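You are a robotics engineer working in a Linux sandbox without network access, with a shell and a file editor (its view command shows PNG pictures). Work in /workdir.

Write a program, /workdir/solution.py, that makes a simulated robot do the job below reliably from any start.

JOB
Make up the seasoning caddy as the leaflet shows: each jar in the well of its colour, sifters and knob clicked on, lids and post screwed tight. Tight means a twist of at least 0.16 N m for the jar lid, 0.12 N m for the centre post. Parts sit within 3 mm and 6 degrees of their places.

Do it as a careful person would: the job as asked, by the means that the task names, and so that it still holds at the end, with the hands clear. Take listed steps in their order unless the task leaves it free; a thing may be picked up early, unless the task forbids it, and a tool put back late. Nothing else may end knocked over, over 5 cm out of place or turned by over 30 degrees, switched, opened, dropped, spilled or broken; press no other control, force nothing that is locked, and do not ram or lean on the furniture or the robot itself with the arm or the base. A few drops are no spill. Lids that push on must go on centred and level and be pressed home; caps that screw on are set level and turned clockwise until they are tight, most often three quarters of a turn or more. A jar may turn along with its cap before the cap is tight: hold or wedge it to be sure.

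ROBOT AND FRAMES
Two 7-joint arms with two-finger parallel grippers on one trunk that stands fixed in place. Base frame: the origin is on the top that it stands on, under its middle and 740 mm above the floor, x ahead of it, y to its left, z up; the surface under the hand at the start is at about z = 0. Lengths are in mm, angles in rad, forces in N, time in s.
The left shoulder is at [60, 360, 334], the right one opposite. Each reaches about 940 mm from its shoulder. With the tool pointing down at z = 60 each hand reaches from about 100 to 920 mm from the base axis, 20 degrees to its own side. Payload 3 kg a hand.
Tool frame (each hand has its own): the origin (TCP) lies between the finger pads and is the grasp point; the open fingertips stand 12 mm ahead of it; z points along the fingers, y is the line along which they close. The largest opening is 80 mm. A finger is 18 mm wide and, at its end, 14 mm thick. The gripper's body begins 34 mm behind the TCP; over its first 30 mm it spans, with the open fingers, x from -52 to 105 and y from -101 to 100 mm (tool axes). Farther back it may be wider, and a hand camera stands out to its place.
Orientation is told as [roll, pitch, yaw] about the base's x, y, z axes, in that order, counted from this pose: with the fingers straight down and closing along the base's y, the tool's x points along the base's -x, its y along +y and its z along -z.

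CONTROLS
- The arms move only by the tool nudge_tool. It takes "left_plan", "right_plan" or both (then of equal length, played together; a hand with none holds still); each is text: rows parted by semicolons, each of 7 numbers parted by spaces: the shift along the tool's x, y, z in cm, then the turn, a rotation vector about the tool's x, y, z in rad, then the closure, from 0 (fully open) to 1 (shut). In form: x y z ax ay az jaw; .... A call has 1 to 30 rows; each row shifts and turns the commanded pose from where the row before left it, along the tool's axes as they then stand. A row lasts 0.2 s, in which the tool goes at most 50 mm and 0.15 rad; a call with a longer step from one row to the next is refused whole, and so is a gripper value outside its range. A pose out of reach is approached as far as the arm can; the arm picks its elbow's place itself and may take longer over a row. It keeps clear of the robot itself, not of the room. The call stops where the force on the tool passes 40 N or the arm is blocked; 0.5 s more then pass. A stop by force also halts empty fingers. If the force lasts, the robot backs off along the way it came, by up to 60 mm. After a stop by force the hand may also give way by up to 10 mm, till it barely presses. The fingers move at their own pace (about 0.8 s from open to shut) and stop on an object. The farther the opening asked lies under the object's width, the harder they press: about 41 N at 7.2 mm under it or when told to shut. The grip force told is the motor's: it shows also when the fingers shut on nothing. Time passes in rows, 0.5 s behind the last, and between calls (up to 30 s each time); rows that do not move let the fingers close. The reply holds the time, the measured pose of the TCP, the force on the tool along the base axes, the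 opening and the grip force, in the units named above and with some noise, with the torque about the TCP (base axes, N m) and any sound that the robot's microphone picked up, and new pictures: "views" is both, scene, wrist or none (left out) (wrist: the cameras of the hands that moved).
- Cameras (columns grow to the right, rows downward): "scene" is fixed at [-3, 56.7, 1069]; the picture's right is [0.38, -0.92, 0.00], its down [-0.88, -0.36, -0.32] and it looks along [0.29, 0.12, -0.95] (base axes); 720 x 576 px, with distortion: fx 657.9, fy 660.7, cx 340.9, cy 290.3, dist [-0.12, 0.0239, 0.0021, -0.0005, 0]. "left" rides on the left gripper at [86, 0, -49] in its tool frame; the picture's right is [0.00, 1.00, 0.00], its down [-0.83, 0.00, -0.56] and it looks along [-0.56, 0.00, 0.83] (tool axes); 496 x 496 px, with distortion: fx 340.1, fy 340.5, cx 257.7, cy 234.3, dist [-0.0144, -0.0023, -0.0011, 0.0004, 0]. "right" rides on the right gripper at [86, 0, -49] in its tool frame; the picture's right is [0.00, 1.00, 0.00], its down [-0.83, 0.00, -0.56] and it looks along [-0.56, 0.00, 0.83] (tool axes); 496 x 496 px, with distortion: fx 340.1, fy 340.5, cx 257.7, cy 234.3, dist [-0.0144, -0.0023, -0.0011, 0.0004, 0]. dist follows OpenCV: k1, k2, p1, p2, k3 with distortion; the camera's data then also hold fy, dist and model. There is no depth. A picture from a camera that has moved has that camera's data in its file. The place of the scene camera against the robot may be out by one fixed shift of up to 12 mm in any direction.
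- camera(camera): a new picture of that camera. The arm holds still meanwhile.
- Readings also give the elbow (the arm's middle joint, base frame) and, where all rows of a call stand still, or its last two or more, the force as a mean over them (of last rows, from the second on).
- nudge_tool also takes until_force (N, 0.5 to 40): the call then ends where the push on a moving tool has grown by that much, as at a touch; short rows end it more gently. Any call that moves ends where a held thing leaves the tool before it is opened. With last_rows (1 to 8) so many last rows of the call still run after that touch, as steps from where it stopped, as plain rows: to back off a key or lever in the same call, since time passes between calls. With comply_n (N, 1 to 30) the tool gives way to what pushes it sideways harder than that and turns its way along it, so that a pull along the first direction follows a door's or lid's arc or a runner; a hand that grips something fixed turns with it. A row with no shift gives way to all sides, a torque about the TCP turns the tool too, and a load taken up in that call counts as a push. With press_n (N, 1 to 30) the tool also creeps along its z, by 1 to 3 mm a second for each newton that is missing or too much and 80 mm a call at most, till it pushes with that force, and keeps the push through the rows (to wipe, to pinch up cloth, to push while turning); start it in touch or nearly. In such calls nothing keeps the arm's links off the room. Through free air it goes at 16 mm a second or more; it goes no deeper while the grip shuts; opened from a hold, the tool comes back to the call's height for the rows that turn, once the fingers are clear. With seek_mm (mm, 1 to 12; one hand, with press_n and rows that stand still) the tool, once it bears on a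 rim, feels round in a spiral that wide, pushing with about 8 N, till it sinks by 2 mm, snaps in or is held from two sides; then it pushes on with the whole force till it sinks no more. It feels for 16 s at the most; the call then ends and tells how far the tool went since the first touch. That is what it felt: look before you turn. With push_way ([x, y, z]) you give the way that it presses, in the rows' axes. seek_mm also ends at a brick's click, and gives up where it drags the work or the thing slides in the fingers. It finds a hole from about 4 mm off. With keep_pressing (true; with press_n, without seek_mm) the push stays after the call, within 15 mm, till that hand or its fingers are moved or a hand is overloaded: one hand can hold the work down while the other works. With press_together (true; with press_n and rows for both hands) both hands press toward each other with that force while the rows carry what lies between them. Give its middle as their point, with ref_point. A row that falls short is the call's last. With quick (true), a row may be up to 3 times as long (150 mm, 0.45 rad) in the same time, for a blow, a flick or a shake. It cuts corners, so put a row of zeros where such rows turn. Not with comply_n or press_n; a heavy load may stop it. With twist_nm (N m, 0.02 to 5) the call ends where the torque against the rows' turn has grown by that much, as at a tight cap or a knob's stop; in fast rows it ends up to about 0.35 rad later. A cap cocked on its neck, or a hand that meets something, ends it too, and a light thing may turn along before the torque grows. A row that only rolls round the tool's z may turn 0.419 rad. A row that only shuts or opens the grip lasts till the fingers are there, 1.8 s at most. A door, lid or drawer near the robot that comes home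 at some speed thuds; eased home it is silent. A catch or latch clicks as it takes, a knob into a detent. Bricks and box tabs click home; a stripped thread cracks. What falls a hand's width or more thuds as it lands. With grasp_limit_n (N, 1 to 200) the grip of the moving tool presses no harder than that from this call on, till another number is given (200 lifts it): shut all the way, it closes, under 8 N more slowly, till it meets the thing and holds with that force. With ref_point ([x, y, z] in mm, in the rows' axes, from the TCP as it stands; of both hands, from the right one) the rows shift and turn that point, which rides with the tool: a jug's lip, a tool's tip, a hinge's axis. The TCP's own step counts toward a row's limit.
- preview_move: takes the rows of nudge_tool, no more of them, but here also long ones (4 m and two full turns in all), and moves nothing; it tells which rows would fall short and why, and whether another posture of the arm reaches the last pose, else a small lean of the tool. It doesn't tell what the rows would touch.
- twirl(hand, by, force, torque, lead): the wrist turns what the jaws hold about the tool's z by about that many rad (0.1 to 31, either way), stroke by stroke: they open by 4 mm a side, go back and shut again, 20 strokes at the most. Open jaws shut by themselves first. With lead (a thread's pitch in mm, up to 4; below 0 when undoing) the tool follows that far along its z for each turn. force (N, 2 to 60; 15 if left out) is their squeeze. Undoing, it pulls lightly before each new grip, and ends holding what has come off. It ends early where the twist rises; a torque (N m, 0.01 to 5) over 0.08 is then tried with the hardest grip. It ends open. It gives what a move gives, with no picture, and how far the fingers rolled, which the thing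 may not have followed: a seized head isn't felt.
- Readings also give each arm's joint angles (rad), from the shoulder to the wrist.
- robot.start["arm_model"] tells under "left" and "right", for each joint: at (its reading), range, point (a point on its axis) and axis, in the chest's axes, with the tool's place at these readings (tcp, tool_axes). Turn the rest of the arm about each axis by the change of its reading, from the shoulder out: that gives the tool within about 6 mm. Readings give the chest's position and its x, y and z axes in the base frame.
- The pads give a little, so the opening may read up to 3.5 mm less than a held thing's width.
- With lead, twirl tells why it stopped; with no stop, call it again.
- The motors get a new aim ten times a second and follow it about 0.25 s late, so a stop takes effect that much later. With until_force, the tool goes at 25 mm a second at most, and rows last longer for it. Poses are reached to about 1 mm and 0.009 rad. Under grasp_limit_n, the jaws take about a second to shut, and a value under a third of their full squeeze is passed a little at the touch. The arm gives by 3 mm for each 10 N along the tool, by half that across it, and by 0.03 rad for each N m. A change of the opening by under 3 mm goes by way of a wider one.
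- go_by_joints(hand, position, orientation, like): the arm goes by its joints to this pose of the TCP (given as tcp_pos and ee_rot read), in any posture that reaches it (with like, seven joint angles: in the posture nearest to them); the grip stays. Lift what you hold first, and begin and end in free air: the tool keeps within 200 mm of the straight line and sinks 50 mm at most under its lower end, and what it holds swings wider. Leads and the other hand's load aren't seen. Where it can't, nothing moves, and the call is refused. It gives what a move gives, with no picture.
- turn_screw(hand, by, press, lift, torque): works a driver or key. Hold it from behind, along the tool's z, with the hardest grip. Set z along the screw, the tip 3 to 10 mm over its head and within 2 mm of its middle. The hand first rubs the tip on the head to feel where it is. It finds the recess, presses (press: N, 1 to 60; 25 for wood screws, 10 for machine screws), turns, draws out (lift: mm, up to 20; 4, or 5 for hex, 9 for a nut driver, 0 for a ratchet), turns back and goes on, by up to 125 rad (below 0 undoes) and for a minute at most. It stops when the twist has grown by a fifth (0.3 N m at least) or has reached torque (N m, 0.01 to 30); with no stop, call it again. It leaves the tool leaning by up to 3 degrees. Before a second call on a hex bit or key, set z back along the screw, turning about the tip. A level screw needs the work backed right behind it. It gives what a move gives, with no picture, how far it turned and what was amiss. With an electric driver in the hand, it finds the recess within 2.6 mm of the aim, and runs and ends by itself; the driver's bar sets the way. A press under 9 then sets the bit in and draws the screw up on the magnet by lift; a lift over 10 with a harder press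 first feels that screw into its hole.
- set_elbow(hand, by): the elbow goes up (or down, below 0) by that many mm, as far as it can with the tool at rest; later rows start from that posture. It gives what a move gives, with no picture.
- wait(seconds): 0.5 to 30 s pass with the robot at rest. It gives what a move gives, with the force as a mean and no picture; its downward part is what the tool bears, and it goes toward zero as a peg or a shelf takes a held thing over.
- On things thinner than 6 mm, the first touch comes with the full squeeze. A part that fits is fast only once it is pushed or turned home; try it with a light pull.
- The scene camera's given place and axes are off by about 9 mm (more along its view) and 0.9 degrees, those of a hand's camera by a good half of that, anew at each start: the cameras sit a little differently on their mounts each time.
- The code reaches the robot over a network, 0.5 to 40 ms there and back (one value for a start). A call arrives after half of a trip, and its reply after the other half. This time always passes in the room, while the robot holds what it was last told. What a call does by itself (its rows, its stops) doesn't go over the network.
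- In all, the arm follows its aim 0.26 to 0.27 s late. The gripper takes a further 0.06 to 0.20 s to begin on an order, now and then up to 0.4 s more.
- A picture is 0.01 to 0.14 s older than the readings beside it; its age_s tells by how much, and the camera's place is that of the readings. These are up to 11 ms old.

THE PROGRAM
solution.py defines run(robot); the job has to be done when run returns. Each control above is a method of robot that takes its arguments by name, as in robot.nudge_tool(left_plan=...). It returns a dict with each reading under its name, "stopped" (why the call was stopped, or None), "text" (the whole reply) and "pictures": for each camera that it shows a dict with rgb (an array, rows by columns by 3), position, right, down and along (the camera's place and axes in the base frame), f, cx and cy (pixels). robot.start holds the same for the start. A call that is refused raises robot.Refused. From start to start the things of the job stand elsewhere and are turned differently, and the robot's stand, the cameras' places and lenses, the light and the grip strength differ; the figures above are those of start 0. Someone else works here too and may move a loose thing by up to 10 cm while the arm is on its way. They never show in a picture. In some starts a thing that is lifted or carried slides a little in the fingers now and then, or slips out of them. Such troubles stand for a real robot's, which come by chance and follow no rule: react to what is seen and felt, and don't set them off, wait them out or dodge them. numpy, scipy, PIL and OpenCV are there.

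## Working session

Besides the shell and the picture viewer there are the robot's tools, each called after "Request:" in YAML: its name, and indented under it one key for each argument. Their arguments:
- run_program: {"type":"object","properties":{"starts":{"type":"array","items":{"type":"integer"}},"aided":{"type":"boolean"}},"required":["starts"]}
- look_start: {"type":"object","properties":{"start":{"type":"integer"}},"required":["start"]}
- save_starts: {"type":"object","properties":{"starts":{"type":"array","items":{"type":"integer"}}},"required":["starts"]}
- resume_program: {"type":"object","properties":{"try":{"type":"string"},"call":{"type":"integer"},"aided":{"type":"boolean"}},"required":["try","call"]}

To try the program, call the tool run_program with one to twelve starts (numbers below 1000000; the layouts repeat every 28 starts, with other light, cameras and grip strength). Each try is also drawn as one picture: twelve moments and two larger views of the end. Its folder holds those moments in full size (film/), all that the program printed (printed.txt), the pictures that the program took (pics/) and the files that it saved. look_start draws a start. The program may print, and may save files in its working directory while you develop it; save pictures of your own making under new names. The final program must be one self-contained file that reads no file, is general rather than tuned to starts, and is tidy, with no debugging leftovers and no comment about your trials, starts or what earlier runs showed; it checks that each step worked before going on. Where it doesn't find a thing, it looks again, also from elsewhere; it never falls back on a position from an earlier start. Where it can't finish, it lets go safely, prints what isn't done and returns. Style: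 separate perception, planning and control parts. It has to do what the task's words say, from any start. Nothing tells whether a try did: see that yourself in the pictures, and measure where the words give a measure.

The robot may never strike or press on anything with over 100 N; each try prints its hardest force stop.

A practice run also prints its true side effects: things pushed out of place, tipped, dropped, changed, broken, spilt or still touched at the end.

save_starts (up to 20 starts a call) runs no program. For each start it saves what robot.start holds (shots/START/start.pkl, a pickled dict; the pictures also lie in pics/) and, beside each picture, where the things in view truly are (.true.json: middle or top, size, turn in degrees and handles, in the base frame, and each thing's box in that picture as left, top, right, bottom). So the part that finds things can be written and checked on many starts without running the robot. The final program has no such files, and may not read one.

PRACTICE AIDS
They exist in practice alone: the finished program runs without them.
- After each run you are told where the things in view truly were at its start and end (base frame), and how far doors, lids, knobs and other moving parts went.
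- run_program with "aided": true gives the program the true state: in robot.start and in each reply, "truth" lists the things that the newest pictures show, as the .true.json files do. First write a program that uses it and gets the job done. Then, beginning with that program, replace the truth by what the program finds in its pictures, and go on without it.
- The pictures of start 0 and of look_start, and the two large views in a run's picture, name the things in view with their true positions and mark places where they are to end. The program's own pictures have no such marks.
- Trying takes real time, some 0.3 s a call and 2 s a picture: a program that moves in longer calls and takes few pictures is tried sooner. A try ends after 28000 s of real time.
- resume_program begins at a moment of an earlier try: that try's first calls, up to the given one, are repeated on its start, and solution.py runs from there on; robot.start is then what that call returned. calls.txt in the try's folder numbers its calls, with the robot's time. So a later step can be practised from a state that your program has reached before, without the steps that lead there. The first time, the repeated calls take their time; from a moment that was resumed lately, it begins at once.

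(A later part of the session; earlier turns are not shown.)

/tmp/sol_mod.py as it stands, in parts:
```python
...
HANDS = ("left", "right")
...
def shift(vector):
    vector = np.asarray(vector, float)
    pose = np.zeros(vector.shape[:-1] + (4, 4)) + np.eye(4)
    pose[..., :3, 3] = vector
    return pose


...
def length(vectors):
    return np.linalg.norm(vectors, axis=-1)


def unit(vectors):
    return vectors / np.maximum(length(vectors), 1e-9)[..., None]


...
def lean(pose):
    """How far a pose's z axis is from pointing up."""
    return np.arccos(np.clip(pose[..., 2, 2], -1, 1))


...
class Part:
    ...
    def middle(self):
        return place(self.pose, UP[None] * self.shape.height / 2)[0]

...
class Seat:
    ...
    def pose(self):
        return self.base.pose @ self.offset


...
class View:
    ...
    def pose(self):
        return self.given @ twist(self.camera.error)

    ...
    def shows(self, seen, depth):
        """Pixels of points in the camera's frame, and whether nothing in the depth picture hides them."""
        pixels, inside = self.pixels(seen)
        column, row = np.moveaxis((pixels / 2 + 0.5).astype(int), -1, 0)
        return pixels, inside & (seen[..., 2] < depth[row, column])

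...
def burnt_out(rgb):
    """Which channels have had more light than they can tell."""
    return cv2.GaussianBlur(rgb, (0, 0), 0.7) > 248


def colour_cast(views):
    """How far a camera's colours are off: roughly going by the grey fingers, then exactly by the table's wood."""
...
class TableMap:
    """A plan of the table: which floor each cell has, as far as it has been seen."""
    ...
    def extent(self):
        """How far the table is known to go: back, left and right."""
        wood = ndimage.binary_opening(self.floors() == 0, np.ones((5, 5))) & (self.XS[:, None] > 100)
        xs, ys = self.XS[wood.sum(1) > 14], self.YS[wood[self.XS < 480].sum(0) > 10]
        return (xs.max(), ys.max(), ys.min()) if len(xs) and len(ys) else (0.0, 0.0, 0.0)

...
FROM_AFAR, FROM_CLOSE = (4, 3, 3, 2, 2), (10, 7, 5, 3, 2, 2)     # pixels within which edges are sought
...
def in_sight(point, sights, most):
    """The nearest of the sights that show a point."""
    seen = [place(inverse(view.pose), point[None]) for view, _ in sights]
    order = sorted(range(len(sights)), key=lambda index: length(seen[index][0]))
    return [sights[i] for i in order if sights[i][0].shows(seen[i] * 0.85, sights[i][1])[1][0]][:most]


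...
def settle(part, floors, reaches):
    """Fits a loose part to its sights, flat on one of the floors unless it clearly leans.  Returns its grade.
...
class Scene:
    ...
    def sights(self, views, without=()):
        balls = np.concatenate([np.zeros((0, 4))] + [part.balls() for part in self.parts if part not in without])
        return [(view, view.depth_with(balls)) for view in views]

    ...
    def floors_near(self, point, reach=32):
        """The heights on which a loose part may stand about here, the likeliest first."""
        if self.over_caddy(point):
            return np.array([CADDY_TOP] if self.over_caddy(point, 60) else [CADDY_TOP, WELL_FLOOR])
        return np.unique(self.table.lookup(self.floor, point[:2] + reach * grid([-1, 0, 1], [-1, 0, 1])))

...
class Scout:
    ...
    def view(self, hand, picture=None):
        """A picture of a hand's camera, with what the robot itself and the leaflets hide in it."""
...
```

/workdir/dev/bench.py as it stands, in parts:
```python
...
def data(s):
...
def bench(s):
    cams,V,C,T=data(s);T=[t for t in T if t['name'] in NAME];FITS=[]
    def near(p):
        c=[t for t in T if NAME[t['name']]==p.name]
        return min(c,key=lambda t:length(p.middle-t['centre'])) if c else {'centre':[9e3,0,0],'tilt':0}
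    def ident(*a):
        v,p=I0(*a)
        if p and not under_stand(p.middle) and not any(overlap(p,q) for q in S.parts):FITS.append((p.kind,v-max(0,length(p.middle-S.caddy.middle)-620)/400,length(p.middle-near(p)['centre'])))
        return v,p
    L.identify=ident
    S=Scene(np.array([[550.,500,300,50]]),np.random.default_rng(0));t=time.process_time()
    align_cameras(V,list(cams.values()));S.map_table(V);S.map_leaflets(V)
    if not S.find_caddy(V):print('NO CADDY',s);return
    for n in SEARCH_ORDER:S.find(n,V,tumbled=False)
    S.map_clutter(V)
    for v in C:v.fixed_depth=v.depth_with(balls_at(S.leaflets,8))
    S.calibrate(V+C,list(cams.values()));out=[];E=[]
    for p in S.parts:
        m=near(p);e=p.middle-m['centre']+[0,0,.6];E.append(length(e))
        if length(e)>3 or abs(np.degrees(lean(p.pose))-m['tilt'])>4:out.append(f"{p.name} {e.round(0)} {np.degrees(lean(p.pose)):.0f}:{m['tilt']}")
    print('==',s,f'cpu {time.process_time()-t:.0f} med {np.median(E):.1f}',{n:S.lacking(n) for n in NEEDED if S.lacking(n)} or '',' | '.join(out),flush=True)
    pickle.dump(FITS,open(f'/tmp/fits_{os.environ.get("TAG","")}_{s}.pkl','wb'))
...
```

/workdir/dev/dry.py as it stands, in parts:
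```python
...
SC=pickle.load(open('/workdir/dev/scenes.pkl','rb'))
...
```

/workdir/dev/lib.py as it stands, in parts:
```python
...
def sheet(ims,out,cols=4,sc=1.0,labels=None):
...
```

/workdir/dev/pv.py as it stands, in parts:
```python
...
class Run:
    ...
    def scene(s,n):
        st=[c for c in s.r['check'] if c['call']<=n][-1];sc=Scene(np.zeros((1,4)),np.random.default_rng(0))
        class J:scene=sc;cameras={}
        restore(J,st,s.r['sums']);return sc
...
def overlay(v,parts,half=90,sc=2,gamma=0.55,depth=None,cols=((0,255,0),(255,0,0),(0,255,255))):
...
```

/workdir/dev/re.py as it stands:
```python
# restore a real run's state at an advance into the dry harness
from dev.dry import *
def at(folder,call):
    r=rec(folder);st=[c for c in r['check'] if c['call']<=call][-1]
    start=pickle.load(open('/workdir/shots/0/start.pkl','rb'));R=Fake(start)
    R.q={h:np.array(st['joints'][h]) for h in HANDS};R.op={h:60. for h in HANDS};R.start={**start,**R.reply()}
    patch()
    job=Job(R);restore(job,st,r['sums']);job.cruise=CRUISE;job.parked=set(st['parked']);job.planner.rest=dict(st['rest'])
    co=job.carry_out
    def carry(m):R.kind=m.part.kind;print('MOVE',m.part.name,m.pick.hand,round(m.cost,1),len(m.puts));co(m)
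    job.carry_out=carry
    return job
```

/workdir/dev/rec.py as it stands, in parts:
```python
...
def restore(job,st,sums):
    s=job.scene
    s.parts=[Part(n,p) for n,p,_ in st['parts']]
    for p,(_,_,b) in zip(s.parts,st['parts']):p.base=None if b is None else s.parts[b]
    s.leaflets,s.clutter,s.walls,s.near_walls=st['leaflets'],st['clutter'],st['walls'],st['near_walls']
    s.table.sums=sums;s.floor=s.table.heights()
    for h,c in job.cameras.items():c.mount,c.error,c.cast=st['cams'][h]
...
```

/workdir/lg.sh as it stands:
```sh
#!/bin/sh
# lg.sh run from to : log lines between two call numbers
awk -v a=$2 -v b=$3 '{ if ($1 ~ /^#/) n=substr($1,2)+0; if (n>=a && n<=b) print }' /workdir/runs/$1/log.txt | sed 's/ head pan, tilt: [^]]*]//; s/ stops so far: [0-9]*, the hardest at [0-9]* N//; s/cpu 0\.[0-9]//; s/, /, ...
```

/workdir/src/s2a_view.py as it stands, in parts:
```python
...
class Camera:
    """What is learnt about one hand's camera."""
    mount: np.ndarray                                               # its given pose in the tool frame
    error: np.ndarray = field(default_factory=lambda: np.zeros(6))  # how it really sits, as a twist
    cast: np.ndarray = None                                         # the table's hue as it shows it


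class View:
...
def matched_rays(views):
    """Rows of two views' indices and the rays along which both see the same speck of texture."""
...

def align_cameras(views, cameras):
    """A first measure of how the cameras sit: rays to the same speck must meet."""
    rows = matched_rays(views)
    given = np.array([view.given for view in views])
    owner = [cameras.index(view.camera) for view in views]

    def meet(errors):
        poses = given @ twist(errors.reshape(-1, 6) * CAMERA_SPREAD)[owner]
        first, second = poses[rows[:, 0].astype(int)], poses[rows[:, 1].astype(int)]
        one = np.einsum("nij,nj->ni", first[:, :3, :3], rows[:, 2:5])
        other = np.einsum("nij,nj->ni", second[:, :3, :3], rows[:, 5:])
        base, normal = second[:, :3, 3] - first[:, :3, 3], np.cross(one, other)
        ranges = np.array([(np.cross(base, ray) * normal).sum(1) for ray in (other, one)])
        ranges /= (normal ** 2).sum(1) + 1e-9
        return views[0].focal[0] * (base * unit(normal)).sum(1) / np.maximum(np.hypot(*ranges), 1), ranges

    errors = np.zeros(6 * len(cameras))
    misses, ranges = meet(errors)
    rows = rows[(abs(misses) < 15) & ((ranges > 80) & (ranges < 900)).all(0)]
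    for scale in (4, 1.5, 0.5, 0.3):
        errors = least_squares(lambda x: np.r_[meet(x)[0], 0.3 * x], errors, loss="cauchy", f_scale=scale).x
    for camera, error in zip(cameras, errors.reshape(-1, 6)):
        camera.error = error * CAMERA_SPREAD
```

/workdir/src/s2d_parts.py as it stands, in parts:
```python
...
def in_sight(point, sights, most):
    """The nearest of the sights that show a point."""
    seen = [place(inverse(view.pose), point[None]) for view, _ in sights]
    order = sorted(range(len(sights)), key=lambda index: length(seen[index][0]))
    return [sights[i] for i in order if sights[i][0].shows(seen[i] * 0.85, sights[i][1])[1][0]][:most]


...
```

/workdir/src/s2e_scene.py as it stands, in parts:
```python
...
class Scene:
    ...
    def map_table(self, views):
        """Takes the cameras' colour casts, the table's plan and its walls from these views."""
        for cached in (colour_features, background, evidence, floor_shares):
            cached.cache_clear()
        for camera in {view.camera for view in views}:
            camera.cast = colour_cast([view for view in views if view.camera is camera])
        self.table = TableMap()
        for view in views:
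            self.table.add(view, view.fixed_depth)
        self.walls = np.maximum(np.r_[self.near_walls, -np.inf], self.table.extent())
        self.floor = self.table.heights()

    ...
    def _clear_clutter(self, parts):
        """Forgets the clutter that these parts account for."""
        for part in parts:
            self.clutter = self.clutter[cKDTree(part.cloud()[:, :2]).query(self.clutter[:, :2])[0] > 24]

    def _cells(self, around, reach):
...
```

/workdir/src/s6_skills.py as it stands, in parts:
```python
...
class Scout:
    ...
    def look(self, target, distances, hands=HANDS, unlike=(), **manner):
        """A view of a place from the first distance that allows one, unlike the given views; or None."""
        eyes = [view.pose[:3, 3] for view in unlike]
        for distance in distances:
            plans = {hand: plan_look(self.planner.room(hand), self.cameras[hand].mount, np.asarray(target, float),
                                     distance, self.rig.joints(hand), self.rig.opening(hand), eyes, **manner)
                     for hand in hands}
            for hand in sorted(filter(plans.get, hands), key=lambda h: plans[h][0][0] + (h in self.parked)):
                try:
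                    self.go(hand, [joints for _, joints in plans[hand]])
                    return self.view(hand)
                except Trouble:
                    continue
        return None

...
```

View /workdir/t1.png

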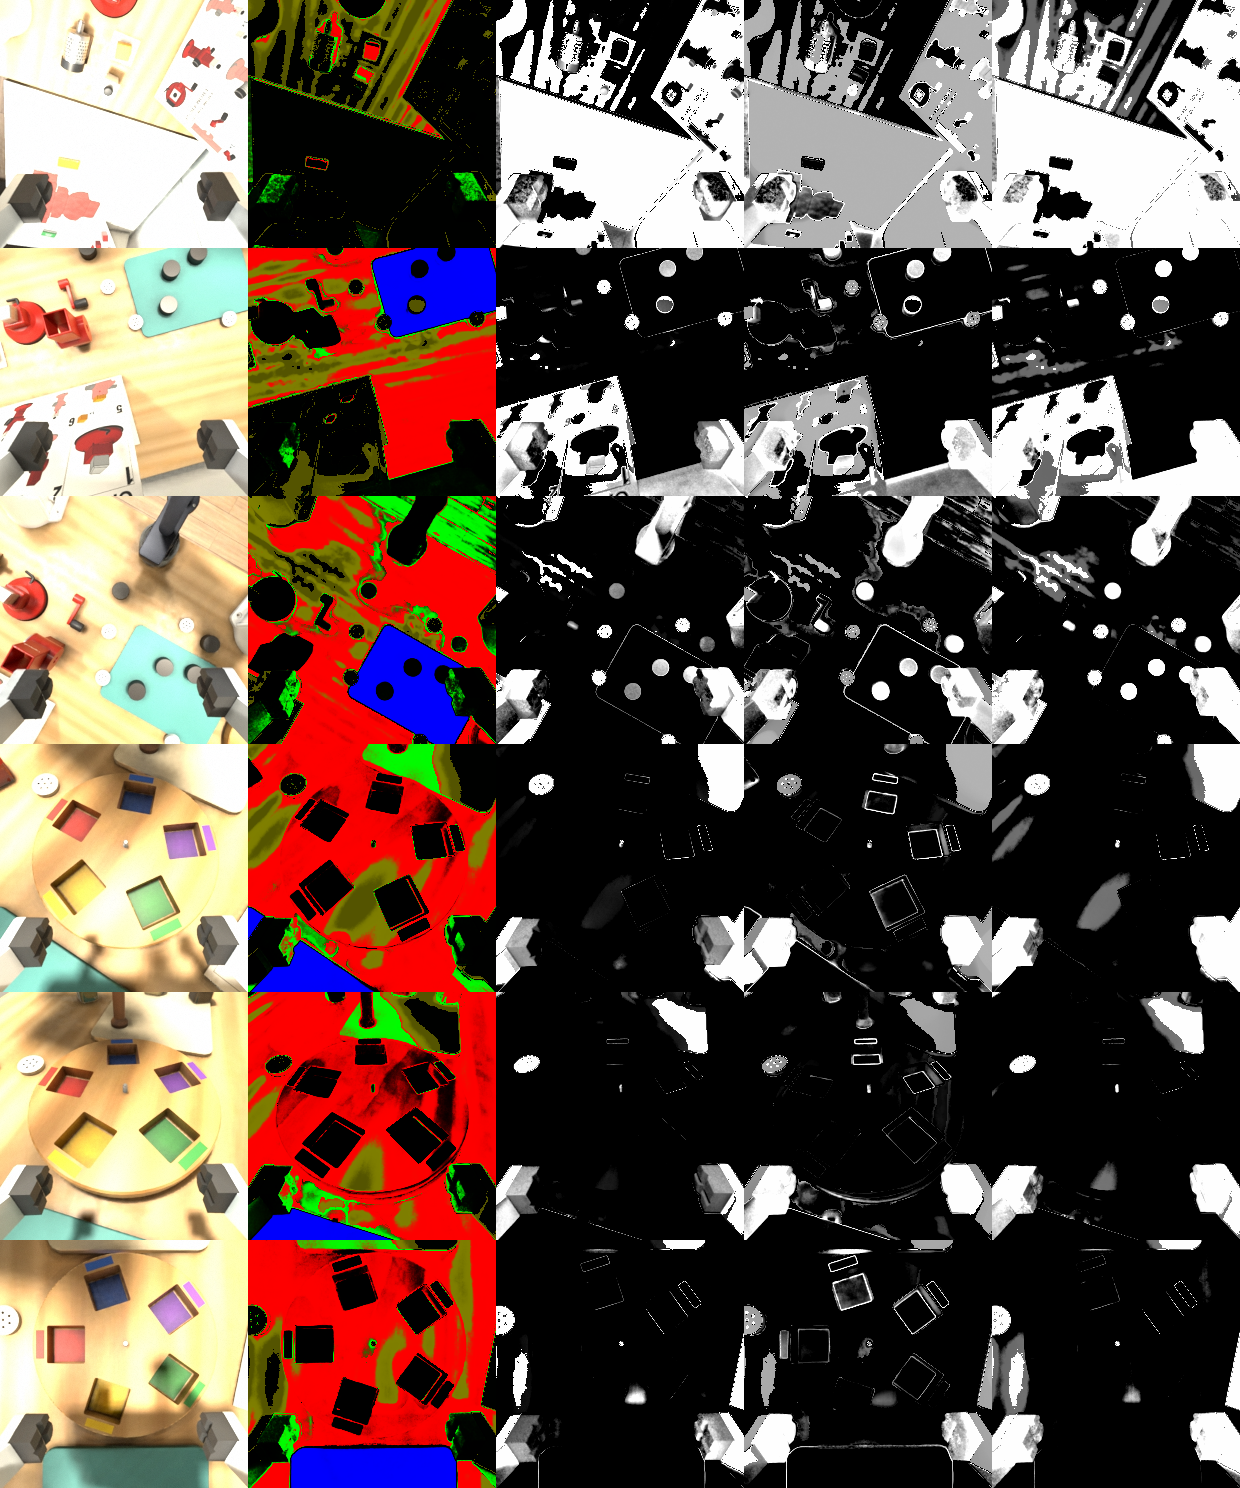

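```bash
cd /workdir; export OMP_NUM_THREADS=1 OPENBLAS_NUM_THREADS=1; cat > dev/e1.py <<'E'
from dev.ed import sub
sub('s2a_view','''    errors = np.zeros(6 * len(cameras))
    misses, ranges = meet(errors)
    rows = rows[(abs(misses) < 15) & ((ranges > 80) & (ranges < 900)).all(0)]
    for scale in (4, 1.5, 0.5, 0.3):
        errors = least_squares(lambda x: np.r_[meet(x)[0], 0.3 * x], errors, loss="cauchy", f_scale=scale).x
''','''    def doubts(errors, scale):
        misses = meet(errors)[0] / scale
        return np.r_[np.sign(misses) * np.sqrt(np.log1p(misses ** 2)), 1.5 * errors]

    errors = np.zeros(6 * len(cameras))
    misses, ranges = meet(errors)
    rows = rows[(abs(misses) < 15) & ((ranges > 80) & (ranges < 900)).all(0)]
    for scale in (4, 1.5, 0.5, 0.3):
        errors = least_squares(doubts, errors, args=[scale]).x
''')
E
cp src/s2a_view.py /tmp/s2a_old.py; python -m dev.e1; cat > dev/t7.py <<'E'
from dev.bench import *
old={}
import re
src=open('/tmp/s2a_old.py').read();exec(src[src.index('def align_cameras'):].replace('def align_cameras','def old_align'))
for s in sys.argv[1:]:
    cams,V,C,T=data(s);fin=Run(s).r['check'][0]['cams']
    rows=matched_rays(V);own=np.array([v.camera is cams['right'] for v in V]);k=own[rows[:,0].astype(int)]*1+own[rows[:,1].astype(int)]
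    o=[]
    for f in(old_align,align_cameras):
        f(V,list(cams.values()))
        for h in HANDS:
            e=cams[h].error-fin[h][1]
            # shift of a point 450 mm ahead, across and along
            d=e[:3]+np.cross(e[3:],[0,0,450]);o.append(f"{length(d[:2]):.1f},{d[2]:.1f}")
        o.append('|')
    print(s,np.bincount(k,minlength=3),' '.join(o),cams['right'].error.round(3) if '105' in s else '',flush=True)
E
python -m dev.t7 043_start105 043_start107 043_start101 043_start109 043_start114 043_start118 043_start132 043_start138 043_start15 043_start171 043_start175 042_start52
```

```text
043_start105 [693 176  47] 0.5,0.4 3.0,-11.8 | 0.4,0.5 20.4,-12.1 | [ 0.41 -1.89  0.48  0.    0.    0.  ]
043_start107 [452 368 523] 0.4,-0.0 0.4,-0.5 | 0.4,-0.3 0.3,-0.4 | 
043_start101 [501 338 622] 0.8,0.2 0.9,-1.2 | 1.0,0.3 0.8,-0.9 | 
043_start109 [594 427 575] 0.2,-0.6 0.2,1.4 | 0.2,-0.3 0.2,1.7 | 
043_start114 [500 433 555] 0.2,-0.4 0.6,-1.6 | 0.3,-0.4 0.2,-0.7 | 
043_start118 [183 309 897] 1.4,1.4 0.8,1.5 | 1.4,0.6 0.8,1.5 | 
043_start132 [200 236 838] 0.6,-0.1 0.7,0.3 | 0.6,-0.2 0.7,0.2 | 
043_start138 [267 338 843] 0.7,0.6 1.0,-0.6 | 0.6,0.2 1.0,-0.8 | 
043_start15 [525 278 528] 0.2,1.1 0.5,-0.3 | 0.1,1.1 0.5,-0.2 | 
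043_start171 [484 373 557] 1.4,1.0 0.7,-1.7 | 1.3,1.1 0.9,-2.1 | 
043_start175 [645 356 336] 0.6,-0.3 1.5,-1.3 | 0.6,-0.2 1.1,0.0 | 
042_start52 [547 442 802] 0.5,-0.5 0.2,0.8 | 0.4,-0.5 0.2,0.8 | 
```

```bash
cd /workdir; export OMP_NUM_THREADS=1 OPENBLAS_NUM_THREADS=1; python -m dev.t6 043_start105; python -m dev.bench 043_start105
```

```text
{'left': (array([ 4.04,  1.95, -3.79, -0.  , -0.01,  0.  ]), array([-0.02, -0.04])), 'right': (array([ 0.41, -1.89,  0.48,  0.  ,  0.  ,  0.  ]), array([-0.  , -0.02]))} (np.float64(772.0), np.float64(1144.0), np.float64(-352.0)) 3244
run (array([ 2.8 ,  0.72, -4.27, -0.  , -0.  ,  0.01]), array([-0.02, -0.04])) (array([17.15,  2.48, 12.59, -0.01,  0.  ,  0.01]), array([-0.01, -0.03]))
sifter [430. 288.   9.] 15 L 0.89/0.79 | L 0.84/0.77 | L 0.79/0.78 | L 0.91/0.80 | R 0.66/0.80 | R 0.57/0.65
lid [155. 249.  11.] 0 L 0.87/0.95 | R 0.88/0.80 | L 0.90/0.66 | L 0.91/0.69
sifter [373.  45.   9.] 15 R 0.27/0.64 | R 0.56/0.89 | L 0.69/0.85 | L 0.91/0.84
lid [267. 169.  19.] 0 L 0.89/0.84 | R 0.76/0.75 | L 0.90/0.67 | R 0.78/0.52
sifter [148. 544.   5.] 0 L 0.84/0.37 | L 0.87/0.66 | L 0.87/0.82 | L 0.92/0.80 | L 0.90/0.77
lid [150. -27.  11.] 0 R 0.47/0.85 | L 0.90/0.76 | R 0.50/0.12
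sifter [260.  -2.   5.] 0 R 0.53/0.84 | R 0.36/0.72 | L 0.90/0.81
lid [244. 248.  19.] 0 L 0.88/0.93 | L 0.89/0.68 | R 0.67/0.30 | L 0.92/0.71 | R 0.79/0.33
sifter [142. 172.   5.] 0 L 0.86/0.81 | R 0.88/0.88 | L 0.90/0.69 | L 0.89/0.82
lid [355. 137.  19.] 0 L 0.91/0.78 | R 0.81/-0.36 | R 0.84/0.79 | L 0.88/0.66
== 043_start105 cpu 91 med 0.5 {'sifter': 1} sifter [ 0.  1. -4.] 0:15
```

```bash
cd /workdir; export OMP_NUM_THREADS=1 OPENBLAS_NUM_THREADS=1; cat > dev/e1.py <<'E'
from dev.ed import sub
sub('s2a_view','''    cast: np.ndarray = None                                         # the table's hue as it shows it
''','''    cast: np.ndarray = None                                         # the table's hue as it shows it
    dazzled: bool = False                                           # much of what it shows is burnt out
''')
sub('s2e_scene','''            camera.cast = colour_cast([view for view in views if view.camera is camera])
''','''            own = [view for view in views if view.camera is camera]
            camera.cast = colour_cast(own)
            camera.dazzled = np.mean([burnt_out(view.rgb).any(2).mean() for view in own]) > 0.3
''')
sub('s2d_parts','''    """The nearest of the sights that show a point."""
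''','''    """The nearest of the sights that show a point; those of a dazzled camera only for want of others."""
''')
sub('s2d_parts','''    return [sights[i] for i in order if sights[i][0].shows(seen[i] * 0.85, sights[i][1])[1][0]][:most]
''','''    showing = [sights[i] for i in order if sights[i][0].shows(seen[i] * 0.85, sights[i][1])[1][0]]
    clear = [(view, depth) for view, depth in showing if not view.camera.dazzled]
    return (clear if len(clear) > 1 else showing)[:most]
''')
sub('s2e_scene','''        for part in parts:
            part.sights = in_sight(part.middle, self.sights(views, [part]), 8)
''','''        by_camera = [[view for view in views if view.camera is camera] for camera in cameras]
        for part in parts:
            part.sights = [sight for own in by_camera for sight in in_sight(part.middle, self.sights(own, [part]), 5)]
''')
sub('s6_skills','''            for hand in sorted(filter(plans.get, hands), key=lambda h: plans[h][0][0] + (h in self.parked)):
''','''            costs = {hand: plans[hand][0][0] + (hand in self.parked) + 10 * self.cameras[hand].dazzled
                     for hand in hands if plans[hand]}
            for hand in sorted(costs, key=costs.get):
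''')
E
python -m dev.e1; sed -i "s/^    print('==',s,f'cpu/    print({h:c.error.round(3).tolist() for h,c in cams.items()}) if os.environ.get('V') else 0\n    print('==',s,f'cpu/" dev/bench.py; (V=1 python -m dev.bench 043_start105 043_start101 043_start109 > /tmp/b1.txt &  V=1 python -m dev.bench 043_start114 043_start118 043_start132 > /tmp/b2.txt; wait); cat /tmp/b1.txt /tmp/b2.txt; grep -n "knob" runs/043_start107/log.txt | cut -c1-200
```

```text
{'left': [2.772, 0.614, -4.269, -0.005, -0.005, 0.005], 'right': [-2.388, -1.142, 1.62, -0.001, 0.017, 0.007]}
== 043_start105 cpu 94 med 0.7 {'sifter': 1} 
{'left': [6.029, 0.316, -1.802, -0.007, -0.001, 0.006], 'right': [-0.641, 2.081, -4.19, -0.004, 0.002, -0.001]}
== 043_start101 cpu 69 med 0.5  
{'left': [-2.865, 0.316, -11.143, 0.004, 0.005, -0.001], 'right': [3.047, 0.176, -11.375, -0.015, 0.012, 0.001]}
== 043_start109 cpu 67 med 0.4  knob [-8924.   591.    15.] 0:0
{'left': [3.204, 0.931, 5.528, -0.005, 0.005, -0.005], 'right': [2.484, -0.22, -4.69, -0.003, -0.006, 0.006]}
== 043_start114 cpu 97 med 0.5  
{'left': [3.769, 0.692, 5.648, -0.001, 0.009, -0.001], 'right': [-2.774, 0.822, -4.991, -0.005, -0.003, 0.002]}
== 043_start118 cpu 90 med 0.5  post [-8742.    61.    77.] 0:0 | knob [-8782.   197.    23.] 4:0
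{'left': [-2.209, 0.97, -2.027, 0.004, 0.004, 0.001], 'right': [0.699, 5.33, -2.585, -0.004, 0.006, -0.001]}
== 043_start132 cpu 83 med 0.5  post [-8746.    73.    77.] 0:0 | knob [-8893.   218.    15.] 0:0
44:FIND knob [[270.0, 675.0, 17.0]]
771:ADVANCE knob at call 574
772:MOVE knob left from [270.1 675.5  17.5] to table [292. 632.   8.] cost 3.1
777:CONFIRM knob False grades [0.4, 0.34] moved [0. 0. 0.] at [270.1 675.5  17.5] 
778:RECOVER the knob is not where it was
779:ADVANCE knob at call 578
785:FIND knob [[270.0, 675.0, 19.0]]
786:ADVANCE knob at call 583
787:MOVE knob left from [269.8 674.9  18.7] to table [292. 632.   8.] cost 3.3
791:CONFIRM knob False grades [0.32, 0.34] moved [0. 0. 0.] at [269.8 674.9  18.7] 
792:RECOVER the knob is not where it was
793:ADVANCE knob at call 586
799:FIND knob [[269.0, 675.0, 16.0]]
800:ADVANCE knob at call 591
801:MOVE knob left from [268.8 674.7  16.3] to table [292. 632.   8.] cost 3.5
806:CONFIRM knob False grades [0.3, 0.31] moved [0. 0. 0.] at [268.8 674.7  16.3] 
807:RECOVER the knob is not where it was
808:ADVANCE knob at call 595
814:FIND knob [[270.0, 674.0, 20.0]]
815:ADVANCE knob at call 600
816:MOVE knob left from [269.9 674.3  19.7] to table [292. 632.   8.] cost 3.1
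821:CONFIRM knob True grades [0.41, 0.35, 0.36, 0.44, 0.2] moved [-0.3  0.2 -2.1] at [269.7 674.5  17.6] 
826:HELD knob support [0.46] best 0.46 change [ 1.5  0.1 -1.2  0.   1.   0. ] given  seen 
831:HELD knob support [0.38] best 0.38 change [ 1.2  0.3 -0.7  0.1  3.4  0.1] given  seen 
838:ADVANCE knob at call 617
839:MOVE knob left from [292.  632.   22.5] to seat [310.  210.  153.5] cost 4.0
842:CONFIRM knob False grades [-0.14, -0.13] moved [0. 0. 0.] at [292.  632.   22.5] 
843:RECOVER the knob is not where it was
844:ADVANCE knob at call 619
850:FIND knob [[287.0, 624.0, 22.0]]
851:ADVANCE knob at call 624
852:MOVE knob left from [287.  624.1  22.5] to seat [310.  210.  153.5] cost 4.8
856:CONFIRM knob True grades [0.58, 0.58, 0.56, 0.56] moved [0.7 0.6 0. ] at [287.7 624.7  22.5] 
861:HELD knob support [0.82] best 0.82 change [ 0.9  0.  -1.1  0.2 -3.   0. ] given  seen 
866:HELD knob support [0.82] best 0.82 change [-0.1 -0.   0.1 -0.  -0.2  0. ] given  seen 
```

```bash
cd /workdir; export OMP_NUM_THREADS=1 OPENBLAS_NUM_THREADS=1; ./lg.sh 043_start107 574 626 150 | grep -v "go_by\|ADVANCE\|RECOVER" | cut -c1-150; cat > dev/t8.py <<'E'
from dev.pv import *
R=Run('043_start107')
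ns=[n for n in R.file if 575<=n<=626];ims=[]
for n in ns:
    sc=R.scene(n);k=[p for p in sc.parts if p.name=='knob']
    v=R.view(n);p=k[0] if k else Part('knob',shift([270,675,3]))
    try:ims.append(overlay(v,[p],half=70,sc=2))
    except Exception as e:ims.append(np.zeros((280,280,3),np.uint8))
    print(n,k and (p.middle.round(1),np.degrees(lean(p.pose)).round()),[(t['centre'],t['tilt']) for t in R.r['rec'][n-1][2].get('truth',[]) if 'knob' in t['name']])
sheet(ims,'t1.png',5,1,ns)
E
python -m dev.t8; grep -l knob shots/107/pics/*.true.json shots/23/pics/*.true.json shots/135/pics/*.true.json shots/163/pics/*.true.json
```

```text
  #574 1164.3 nudge5 l  p=[311.0,210.0,194.8] e=[0,0,0.83] F=[-0.6,0.1,-0.8] T=[0,-0.02,0.02] op=36.4 
MOVE knob left from [270.1 675.5  17.5] to table [292. 632.   8.] cost 3.1
  #575 1170.5 nudge1 l  p=[310.9,209.9,194.8] e=[0,0,0.83] F=[-0.7,0.8,0.7] T=[0,0.01,0.02] op=52.4 cpu 5.2
  #578 camera left 
CONFIRM knob False grades [0.4,0.34] moved [0. 0. 0.] at [270.1 675.5  17.5] 
  #580 camera left 
  #583 camera left 
FIND knob [[270.0,675.0,19.0]]
MOVE knob left from [269.8 674.9  18.7] to table [292. 632.   8.] cost 3.3
  #586 camera left 
CONFIRM knob False grades [0.32,0.34] moved [0. 0. 0.] at [269.8 674.9  18.7] 
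  #588 camera left 
  #591 camera left 
FIND knob [[269.0,675.0,16.0]]
MOVE knob left from [268.8 674.7  16.3] to table [292. 632.   8.] cost 3.5
  #595 camera left 
CONFIRM knob False grades [0.3,0.31] moved [0. 0. 0.] at [268.8 674.7  16.3] 
  #597 camera left 
  #600 camera left 
FIND knob [[270.0,674.0,20.0]]
MOVE knob left from [269.9 674.3  19.7] to table [292. 632.   8.] cost 3.1
  #604 camera left 
CONFIRM knob True grades [0.41,0.35,0.36,0.44,0.2] moved [-0.3  0.2 -2.1] at [269.7 674.5  17.6] 
  #605 1238.5 nudge17 l {'until_force': 5} p=[269.3,672.9,20.8] e=[-0.03,0.29,1.63] F=[0.5,1.6,0.4] T=[0.02,-0.03,0.01] op=52.4 
  #607 1240.6 nudge1 l  p=[268.9,673.8,21.9] e=[-0.03,0.29,1.63] F=[-0.1,0.1,-0.6] T=[-0.02,-0.02,0] op=36.7 
  #608 camera left 
HELD knob support [0.46] best 0.46 change [ 1.5  0.1 -1.2  0.   1.   0. ] given  seen 
  #609 1242.0 nudge4 l  p=[268.9,673.9,64.3] e=[-0.03,0.29,1.63] F=[-0.5,0,0.4] T=[0,0.02,-0.01] op=36.7 
  #612 camera left 
HELD knob support [0.38] best 0.38 change [ 1.2  0.3 -0.7  0.1  3.4  0.1] given  seen 
  #615 1248.1 nudge16 l {'until_force': 4} p=[292.5,632.6,30.2] e=[0,0.34,1.05] F=[-0.3,-0.3,1.2] T=[-0.01,-0.01,0.01] op=36.7  stopped in row 6 (left
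LOWERED to [-0.1  0.1  4.3]
  #616 1249.0 nudge1 l  p=[292.7,632.8,30.2] e=[0,0.35,1.05] F=[-0.6,-0.3,0.7] T=[0.01,0,0.03] op=51.8 
  #617 1250.5 nudge5 l  p=[301.8,649.0,80.6] e=[0,0.35,1.05] F=[-1.2,0.6,-0.2] T=[0.03,0,0.01] op=51.8 
MOVE knob left from [292.  632.   22.5] to seat [310.  210.  153.5] cost 4.0
  #619 camera left 
CONFIRM knob False grades [-0.14,-0.13] moved [0. 0. 0.] at [292.  632.   22.5] 
  #621 camera left 
  #624 camera left 
FIND knob [[287.0,624.0,22.0]]
MOVE knob left from [287.  624.1  22.5] to seat [310.  210.  153.5] cost 4.8
578 [] []
580 [] []
583 (array([269.8, 674.9,  18.7]), np.float64(18.0)) []
586 [] []
588 [] []
591 (array([268.8, 674.7,  16.3]), np.float64(19.0)) []
595 [] []
597 [] []
600 (array([269.9, 674.3,  19.7]), np.float64(14.0)) []
604 (array([269.9, 674.3,  19.7]), np.float64(14.0)) []
608 (array([269.9, 674.3,  19.7]), np.float64(14.0)) []
612 (array([269.9, 674.3,  19.7]), np.float64(14.0)) []
619 [] []
621 [] []
624 (array([287. , 624.1,  22.5]), np.float64(0.0)) []
```

View /workdir/t1.png

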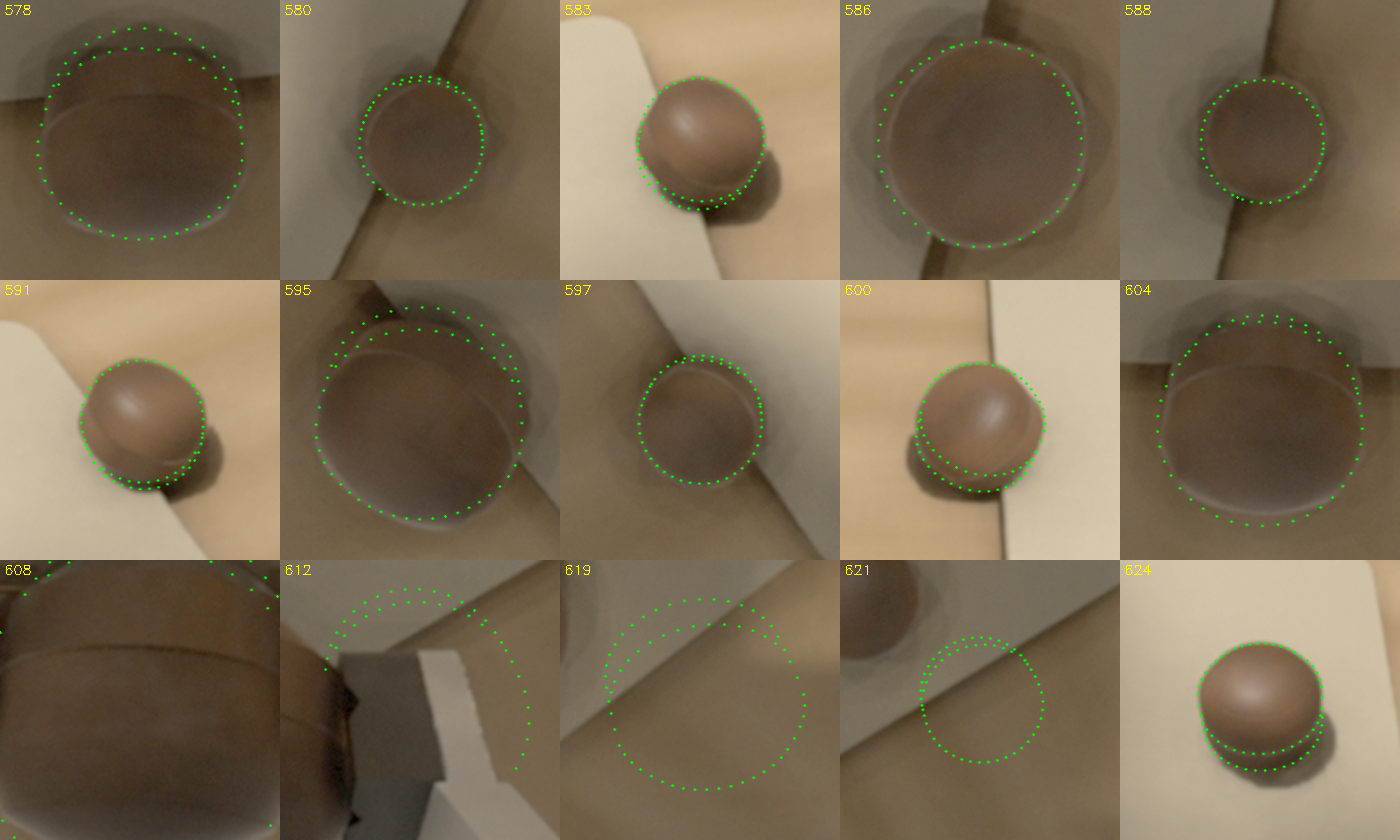

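```bash
cd /workdir; export OMP_NUM_THREADS=1 OPENBLAS_NUM_THREADS=1; cat > dev/t8.py <<'E'
from dev.pv import *
R=Run('043_start107')
for n,prev in ((586,(580,583)),(595,(588,591)),(604,(597,600))):
    sc=R.scene(prev[1]);p=[p for p in sc.parts if p.name=='knob'][0]
    v=R.view(n);t=Part('knob',p.pose,sc.sights([v],[p]));fl=sc.floors_near(p.middle)
    g=settle(t,fl,FROM_CLOSE);d=t.middle-p.middle;ray=unit(p.middle-v.pose[:3,3])
    t2=Part('knob',p.pose,sc.sights([v]+[R.view(k) for k in prev],[p]));g2=settle(t2,fl,FROM_CLOSE)
    print(n,round(g,2),d.round(1),'along',round(d@ray,1),'across',length(np.cross(d,ray)).round(1),np.degrees(lean(t.pose)).round(),[length(R.view(k).pose[:3,3]-p.middle).round() for k in prev],'joint',round(g2,2),t2.middle.round(1),np.degrees(lean(t2.pose)).round())
E
python -m dev.t8; grep -h "CONFIRM knob" runs/0{3[0-9],4[0-3]}_*/log.txt | grep False | cut -c1-150
```

```text
586 0.34 [-1.2 -0.1  5.1] along -5.2 across 0.3 15.0 [np.float64(212.0), np.float64(211.0)] joint 0.43 [269.7 675.2  18.8] 17.0
595 0.31 [ 2.7 -2.3  4.1] along -5.4 across 0.5 14.0 [np.float64(216.0), np.float64(214.0)] joint 0.47 [269.  675.   16.3] 21.0
604 0.41 [-0.3  0.1 -2. ] along 1.8 across 1.0 6.0 [np.float64(212.0), np.float64(212.0)] joint 0.45 [269.9 674.3  18.8] 9.0
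CONFIRM knob False grades [0.64, 0.45] moved [0. 0. 0.] at [341.8 469.1  22.5] 
CONFIRM knob False grades [0.53, 0.44] moved [0. 0. 0.] at [244.  616.   22.5] 
CONFIRM knob False grades [0.5, 0.37] moved [0. 0. 0.] at [216.6 199.9  17. ] err [-1.4  2.9 -6. ] tilt 22:0
CONFIRM knob False grades [0.4, 0.34] moved [0. 0. 0.] at [270.1 675.5  17.5] 
CONFIRM knob False grades [0.32, 0.34] moved [0. 0. 0.] at [269.8 674.9  18.7] 
CONFIRM knob False grades [0.3, 0.31] moved [0. 0. 0.] at [268.8 674.7  16.3] 
CONFIRM knob False grades [-0.14, -0.13] moved [0. 0. 0.] at [292.  632.   22.5] 
CONFIRM knob False grades [0.59, 0.47] moved [0. 0. 0.] at [341.7 468.9  22.6] 
CONFIRM knob False grades [0.6, 0.49] moved [0. 0. 0.] at [107.3 217.8  14.5] 
```

```bash
cd /workdir; export OMP_NUM_THREADS=1 OPENBLAS_NUM_THREADS=1; cat > dev/e1.py <<'E'
from dev.ed import sub
sub('s2e_scene','''        change = length(trial.middle - part.middle)
''','''        ray, offset = unit(part.middle - view.pose[:3, 3]), trial.middle - part.middle
        change = length(offset - ray * (offset @ ray) / 2)          # one view tells distance but poorly
''')
E
python -m dev.e1; cat mk.sh dryall.sh; cat dev/cfg.py; ./mk.sh dev; awk 'length>120' src/*.py; python -m pyflakes solution.py 2>/dev/null | head; timeout 500 sh dryall.sh 21 2>&1 | tail -5
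```

```text
#!/bin/sh
cd /workdir; cat src/s*.py > solution.py; [ "$1" = dev ] && cat dev/tail.py >> solution.py; python -m py_compile solution.py && wc -l solution.py
export OMP_NUM_THREADS=1 OPENBLAS_NUM_THREADS=1; cd /workdir; echo "$@" | tr ' ' '\n' | xargs -P2 -I{} sh -c 'python -m dev.dry {} > /tmp/dry{}.txt 2>&1'; for n in "$@"; do uniq /tmp/dry$n.txt | grep -v "made up\|given up"; done
2946 solution.py
== 21  | sim 80 calls 42 cpu 13 tops [249. 250. 250. 251.]
Not fitted: 1 x red jar, 1 x yellow jar, 1 x post, 1 x knob, 5 x lid, 5 x sifter
```

```bash
cd /workdir; export OMP_NUM_THREADS=1 OPENBLAS_NUM_THREADS=1; cat /tmp/dry21.txt | uniq -c | head; cat dev/dry.py
```

```text
      1 the jar step was given up
      1 == 21  | sim 80 calls 42 cpu 13 tops [249. 250. 250. 251.]
      1 Not fitted: 1 x red jar, 1 x yellow jar, 1 x post, 1 x knob, 5 x lid, 5 x sifter
# offline dry run of planner + job on dataset scenes, with an ideal fake robot
import dev.lib as L
from dev.rec import *
SC=pickle.load(open('/workdir/dev/scenes.pkl','rb'))
import traceback
class Fake:
    class Refused(Exception):pass
    def __init__(s,start):
        s.q={h:np.array(start[h+'_joint angles']) for h in HANDS};s.op={h:80. for h in HANDS};s.t=0;s.turned=0;s.calls=0;s.job=None;s.tops={}
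        s.start={**start,**s.reply()}
    def reply(s,**k):
        r={'stopped':None,'time':s.t}
        for h in HANDS:
            T=ARMS[h].tool(s.q[h]);r[h+'_tcp_pos']=T[:3,3];r[h+'_ee_rot']=angles_of(T);r[h+'_joint angles']=s.q[h];r[h+'_opening']=s.op[h];r[h+'_torque']=[0,0,0]
        s.calls+=1
        return {**r,**k}
    def go_by_joints(s,hand,position,orientation,like):
        p=ARMS[hand].follow(np.array(like),[pose_from_reading(position,orientation)]*2)
        if len(p)<2:raise s.Refused('ik')
        if s.job and s.job.load:s.tops.setdefault(id(s.job.load),[s.job.load]).append(ARMS[hand].tool(np.linspace(s.q[hand],p[-1],6))[:,2,3].max())
        s.t+=1+abs(p[-1]-s.q[hand]).max()*1.5;s.q[hand]=p[-1];return s.reply()
    def wait(s,seconds):return s.reply()
    def nudge_tool(s,left_plan=None,right_plan=None,**k):
        h='left' if left_plan else 'right';rows=np.array([r.split() for r in (left_plan or right_plan).split(';')],float)
        assert len(rows)<=30
        for r in rows:
            assert length(r[:3])<=5 and length(r[3:6])<=(0.419 if length(r[3:5])<1e-3 and length(r[:3])<1e-2 else 0.15),r
            T=ARMS[h].tool(s.q[h])@twist(r[:6]*[10,10,10,1,1,1]);p=ARMS[h].follow(s.q[h],[T]*2)
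            if len(p)<2:print('   !! nudge out of reach',h,T[:3,3]);return s.reply()
            s.q[h]=p[-1];s.t+=.2
            s.op[h]=80*(1-r[6]) if r[6]<1 else WIDTH[s.kind]
            if 'twist_nm' in k:
                s.turned+=length(r[3:6])
                if s.turned>(7.7 if s.kind=='lid' else 19):s.turned=0;return s.reply(stopped='torque')
        s.t+=.5
        return s.reply(heard='snap' if 'until_force' in k else None)
class Dummy:
    fixed_depth=None
    def __init__(s,T):s.pose=T
    def depth_with(s,b):return None
def patch():
    Scout.view=lambda s,hand,picture=None:Dummy(s.rig.tool(hand)@s.cameras[hand].mount)
    Scene.confirm=lambda s,p,v:True
    Scene.refind_caddy=lambda s,v,r:True
    L.held_pose=lambda name,pose,*a:pose
    def nosearch(s,name,around):
        if not isinstance(around,str):raise Unsafe('search '+name)
    Scout.search=nosearch
def dry(n,verbose=True,edit=None):
    start=pickle.load(open(f'/workdir/shots/{n}/start.pkl','rb'));R=Fake(start);patch()
    job=R.job=Job(R);restore(job,*SC[n]);job.cruise=CRUISE
    for p in job.scene.parts:p.sights=[]
    if edit:edit(job)
    job.park('left');job.park('right');out=[]
    co,mc=job.carry_out,job.move_caddy
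    def carry(m):
        R.kind=m.part.kind;t=time.process_time()
        tl=lambda h:'' if not h else f"{np.degrees(np.arccos(min(1,-h.tool[2,2]))):.0f}"
        (out.append if verbose or m.cost>9 or not m.seat else len)(f"{m.part.name.replace(' jar','')}{'*'*(len(m.pick.exit)-1)}:{m.pick.hand[0]}{tl(m.pick)}>{tl(m.puts and m.puts[0])}{'' if m.seat else '(table)' if m.puts else '(hand)'}[{m.cost:.0f}]")
        co(m)
    def caddy(j,h,mo):
        R.kind='jar';e=untwist(inverse(job.scene.caddy.pose)@mo[-1]@job.scene.caddy.pose);out.append(f"CADDY {h.hand[0]} {length(e[:3]):.0f}mm {np.degrees(e[5]):.0f}deg");mc(j,h,mo)
    sh=job.shove
    def shove(p,h):
        R.kind=p.kind;out.append(f"SHOVE {p.name} {h.hand[0]}{np.degrees(np.arccos(min(1,-h.tool[2,2]))):.0f} {h.exit[0].round()}");spot=sh(p,h);p.pose=shift(h.exit[0]*.88)@p.pose;job.scene.parts.append(p);return 'shoved'
    job.carry_out,job.move_caddy,job.shove=carry,caddy,shove
    t=time.process_time()
    try:
        job.make_up()
    except Exception as e:
        traceback.print_exc(limit=-3) if not isinstance(e,Trouble) else print(e)
    job.withdraw();print('==',n,' '.join(out),f'| sim {R.t:.0f} calls {R.calls} cpu {time.process_time()-t:.0f}','tops',np.percentile([max(v[1:]) for v in R.tops.values()],[50,75,90,100]).round());job.report()
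    return job
if __name__=='__main__':
    L.PATIENCE=2
    for n in map(int,sys.argv[1:]):dry(n,False)
```

```bash
cd /workdir; export OMP_NUM_THREADS=1 OPENBLAS_NUM_THREADS=1; sed -i 's/L.PATIENCE=2$/L.PATIENCE=25/' dev/dry.py; sed -i "s/^    s.table.sums=sums;s.floor=s.table.heights()/    s.table.sums=sums;s.floor=s.table.heights();s.walls=np.r_[s.walls[:2],s.table.extent()[2]]/" dev/rec.py; python - <<'E'
from dev.dry import *
o=[]
for n in sorted(SC):
    t=TableMap();t.sums=SC[n][1];o.append((n,int(t.extent()[2])))
print(o)
E
timeout 570 sh dryall.sh 21 0 3 5 7 9 10 12 2>&1 | cut -c1-260
```

```text
[(0, -752), (1, -552), (2, -840), (3, -648), (4, -600), (5, -752), (6, -1136), (7, -552), (8, -880), (9, -840), (10, -648), (11, -1136), (12, -856), (13, -888), (14, -752), (15, -656), (16, -752), (17, -856), (18, -640), (19, -1048), (20, -1152), (21, -552), (22, -648), (23, -848), (24, -856), (25, -856), (26, -952), (27, -848)]
```

```bash
cd /workdir; pkill -f dev.dry; for n in 21 0 3 5 7 9 10 12; do ls -la --time-style=full-iso /tmp/dry$n.txt | cut -c25-60; uniq -c /tmp/dry$n.txt | cut -c1-250| head -5; done
```

```text
 319 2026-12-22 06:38:07.814451902 +
      1 == 21 red:l46>46(table)[7] sifter:l15>0(table)[4] sifter:l34>34(table)[7] CADDY l 33mm 109deg sifter:l16>0(table)[3] sifter:r0>0(table)[4] lid:r23>23(table)[7] CADDY l 0mm -92deg lid:l11>11(table)[3] lid:r11>11(table)[4] knob:l4>11(table)[3] 
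      1 The caddy is made up.
 244 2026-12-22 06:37:33.062450498 +
      1 == 0 green:l0>0(table)[5] green:l44>46(table)[6] CADDY l 41mm 69deg red:l44>46(table)[8] CADDY r 8mm -115deg CADDY l 18mm -57deg lid:l14>0(table)[4] knob:l0>(hand)[2] | sim 914 calls 438 cpu 161 tops [223. 257. 316. 605.]
      1 The caddy is made up.
 250 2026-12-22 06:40:21.650457308 +
      1 == 3 green:l33>57(table)[8] CADDY l 57mm 74deg sifter:l23>0(table)[3] CADDY l 8mm 69deg sifter*:r26>26(table)[16] CADDY l 0mm -74deg lid:l16>0(table)[3] lid:l2>11(table)[3] | sim 888 calls 431 cpu 159 tops [205. 254. 290. 328.]
      1 The caddy is made up.
 207 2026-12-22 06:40:28.082457568 +
      1 == 5 green:l33>57(table)[8] CADDY l 49mm 63deg CADDY r 18mm -97deg sifter:l10>11(table)[4] CADDY r 0mm 86deg lid:r23>23(table)[6] | sim 854 calls 412 cpu 135 tops [199. 249. 256. 324.]
      1 The caddy is made up.
 277 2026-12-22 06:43:09.562464091 +
      1 == 7 sifter:r9>9(table)[6] sifter:r0>0(table)[4] CADDY l 56mm 103deg sifter:l11>11(table)[3] sifter*:l52>52(table)[20] lid:r8>11(table)[3] CADDY l 8mm -74deg lid:l11>11(table)[3] lid:r11>11(table)[4] | sim 939 calls 455 cpu 163 tops [194. 249
      1 The caddy is made up.
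 207 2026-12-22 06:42:50.646463327 +
      1 == 9 red:l11>11(table)[3] red:r23>23[9] sifter:l11>11(table)[4] sifter:l11>11(table)[5] lid:r11>11(table)[3] knob:l2>11(table)[3] | sim 832 calls 404 cpu 136 tops [193. 238. 249. 348.]
      1 The caddy is made up.
 708 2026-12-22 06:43:12.514464210 +
      1 Traceback (most recent call last):
      1   File "/tmp/sol_mod.py", line 2801, in make_up
      1     self.advance(kind)
      1     ~~~~~~~~~~~~^^^^^^
      1   File "/tmp/sol_mod.py", line 2754, in advance
 0 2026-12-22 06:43:09.666464095 +00
```

```bash
cd /workdir; cat /tmp/dry10.txt
```

```text
Traceback (most recent call last):
  File "/tmp/sol_mod.py", line 2801, in make_up
    self.advance(kind)
    ~~~~~~~~~~~~^^^^^^
  File "/tmp/sol_mod.py", line 2754, in advance
    return self.search(name, self.last_seen.pop(name, None))
           ~~~~~~~~~~~^^^^^^^^^^^^^^^^^^^^^^^^^^^^^^^^^^^^^^
  File "/workdir/dev/dry.py", line 47, in nosearch
    if not isinstance(around,str):raise Unsafe('search '+name)
                                  ^^^^^^^^^^^^^^^^^^^^^^^^^^^^
dev.lib.Unsafe: search red jar
== 10 green:l44>46(table)[7] CADDY l 96mm 74deg SHOVE red jar l17 [-23.  55.   0.] | sim 166 calls 85 cpu 20 tops [237. 254. 258. 261.]
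Not fitted: 1 x red jar, 1 x post, 1 x knob, 5 x lid, 5 x sifter
```

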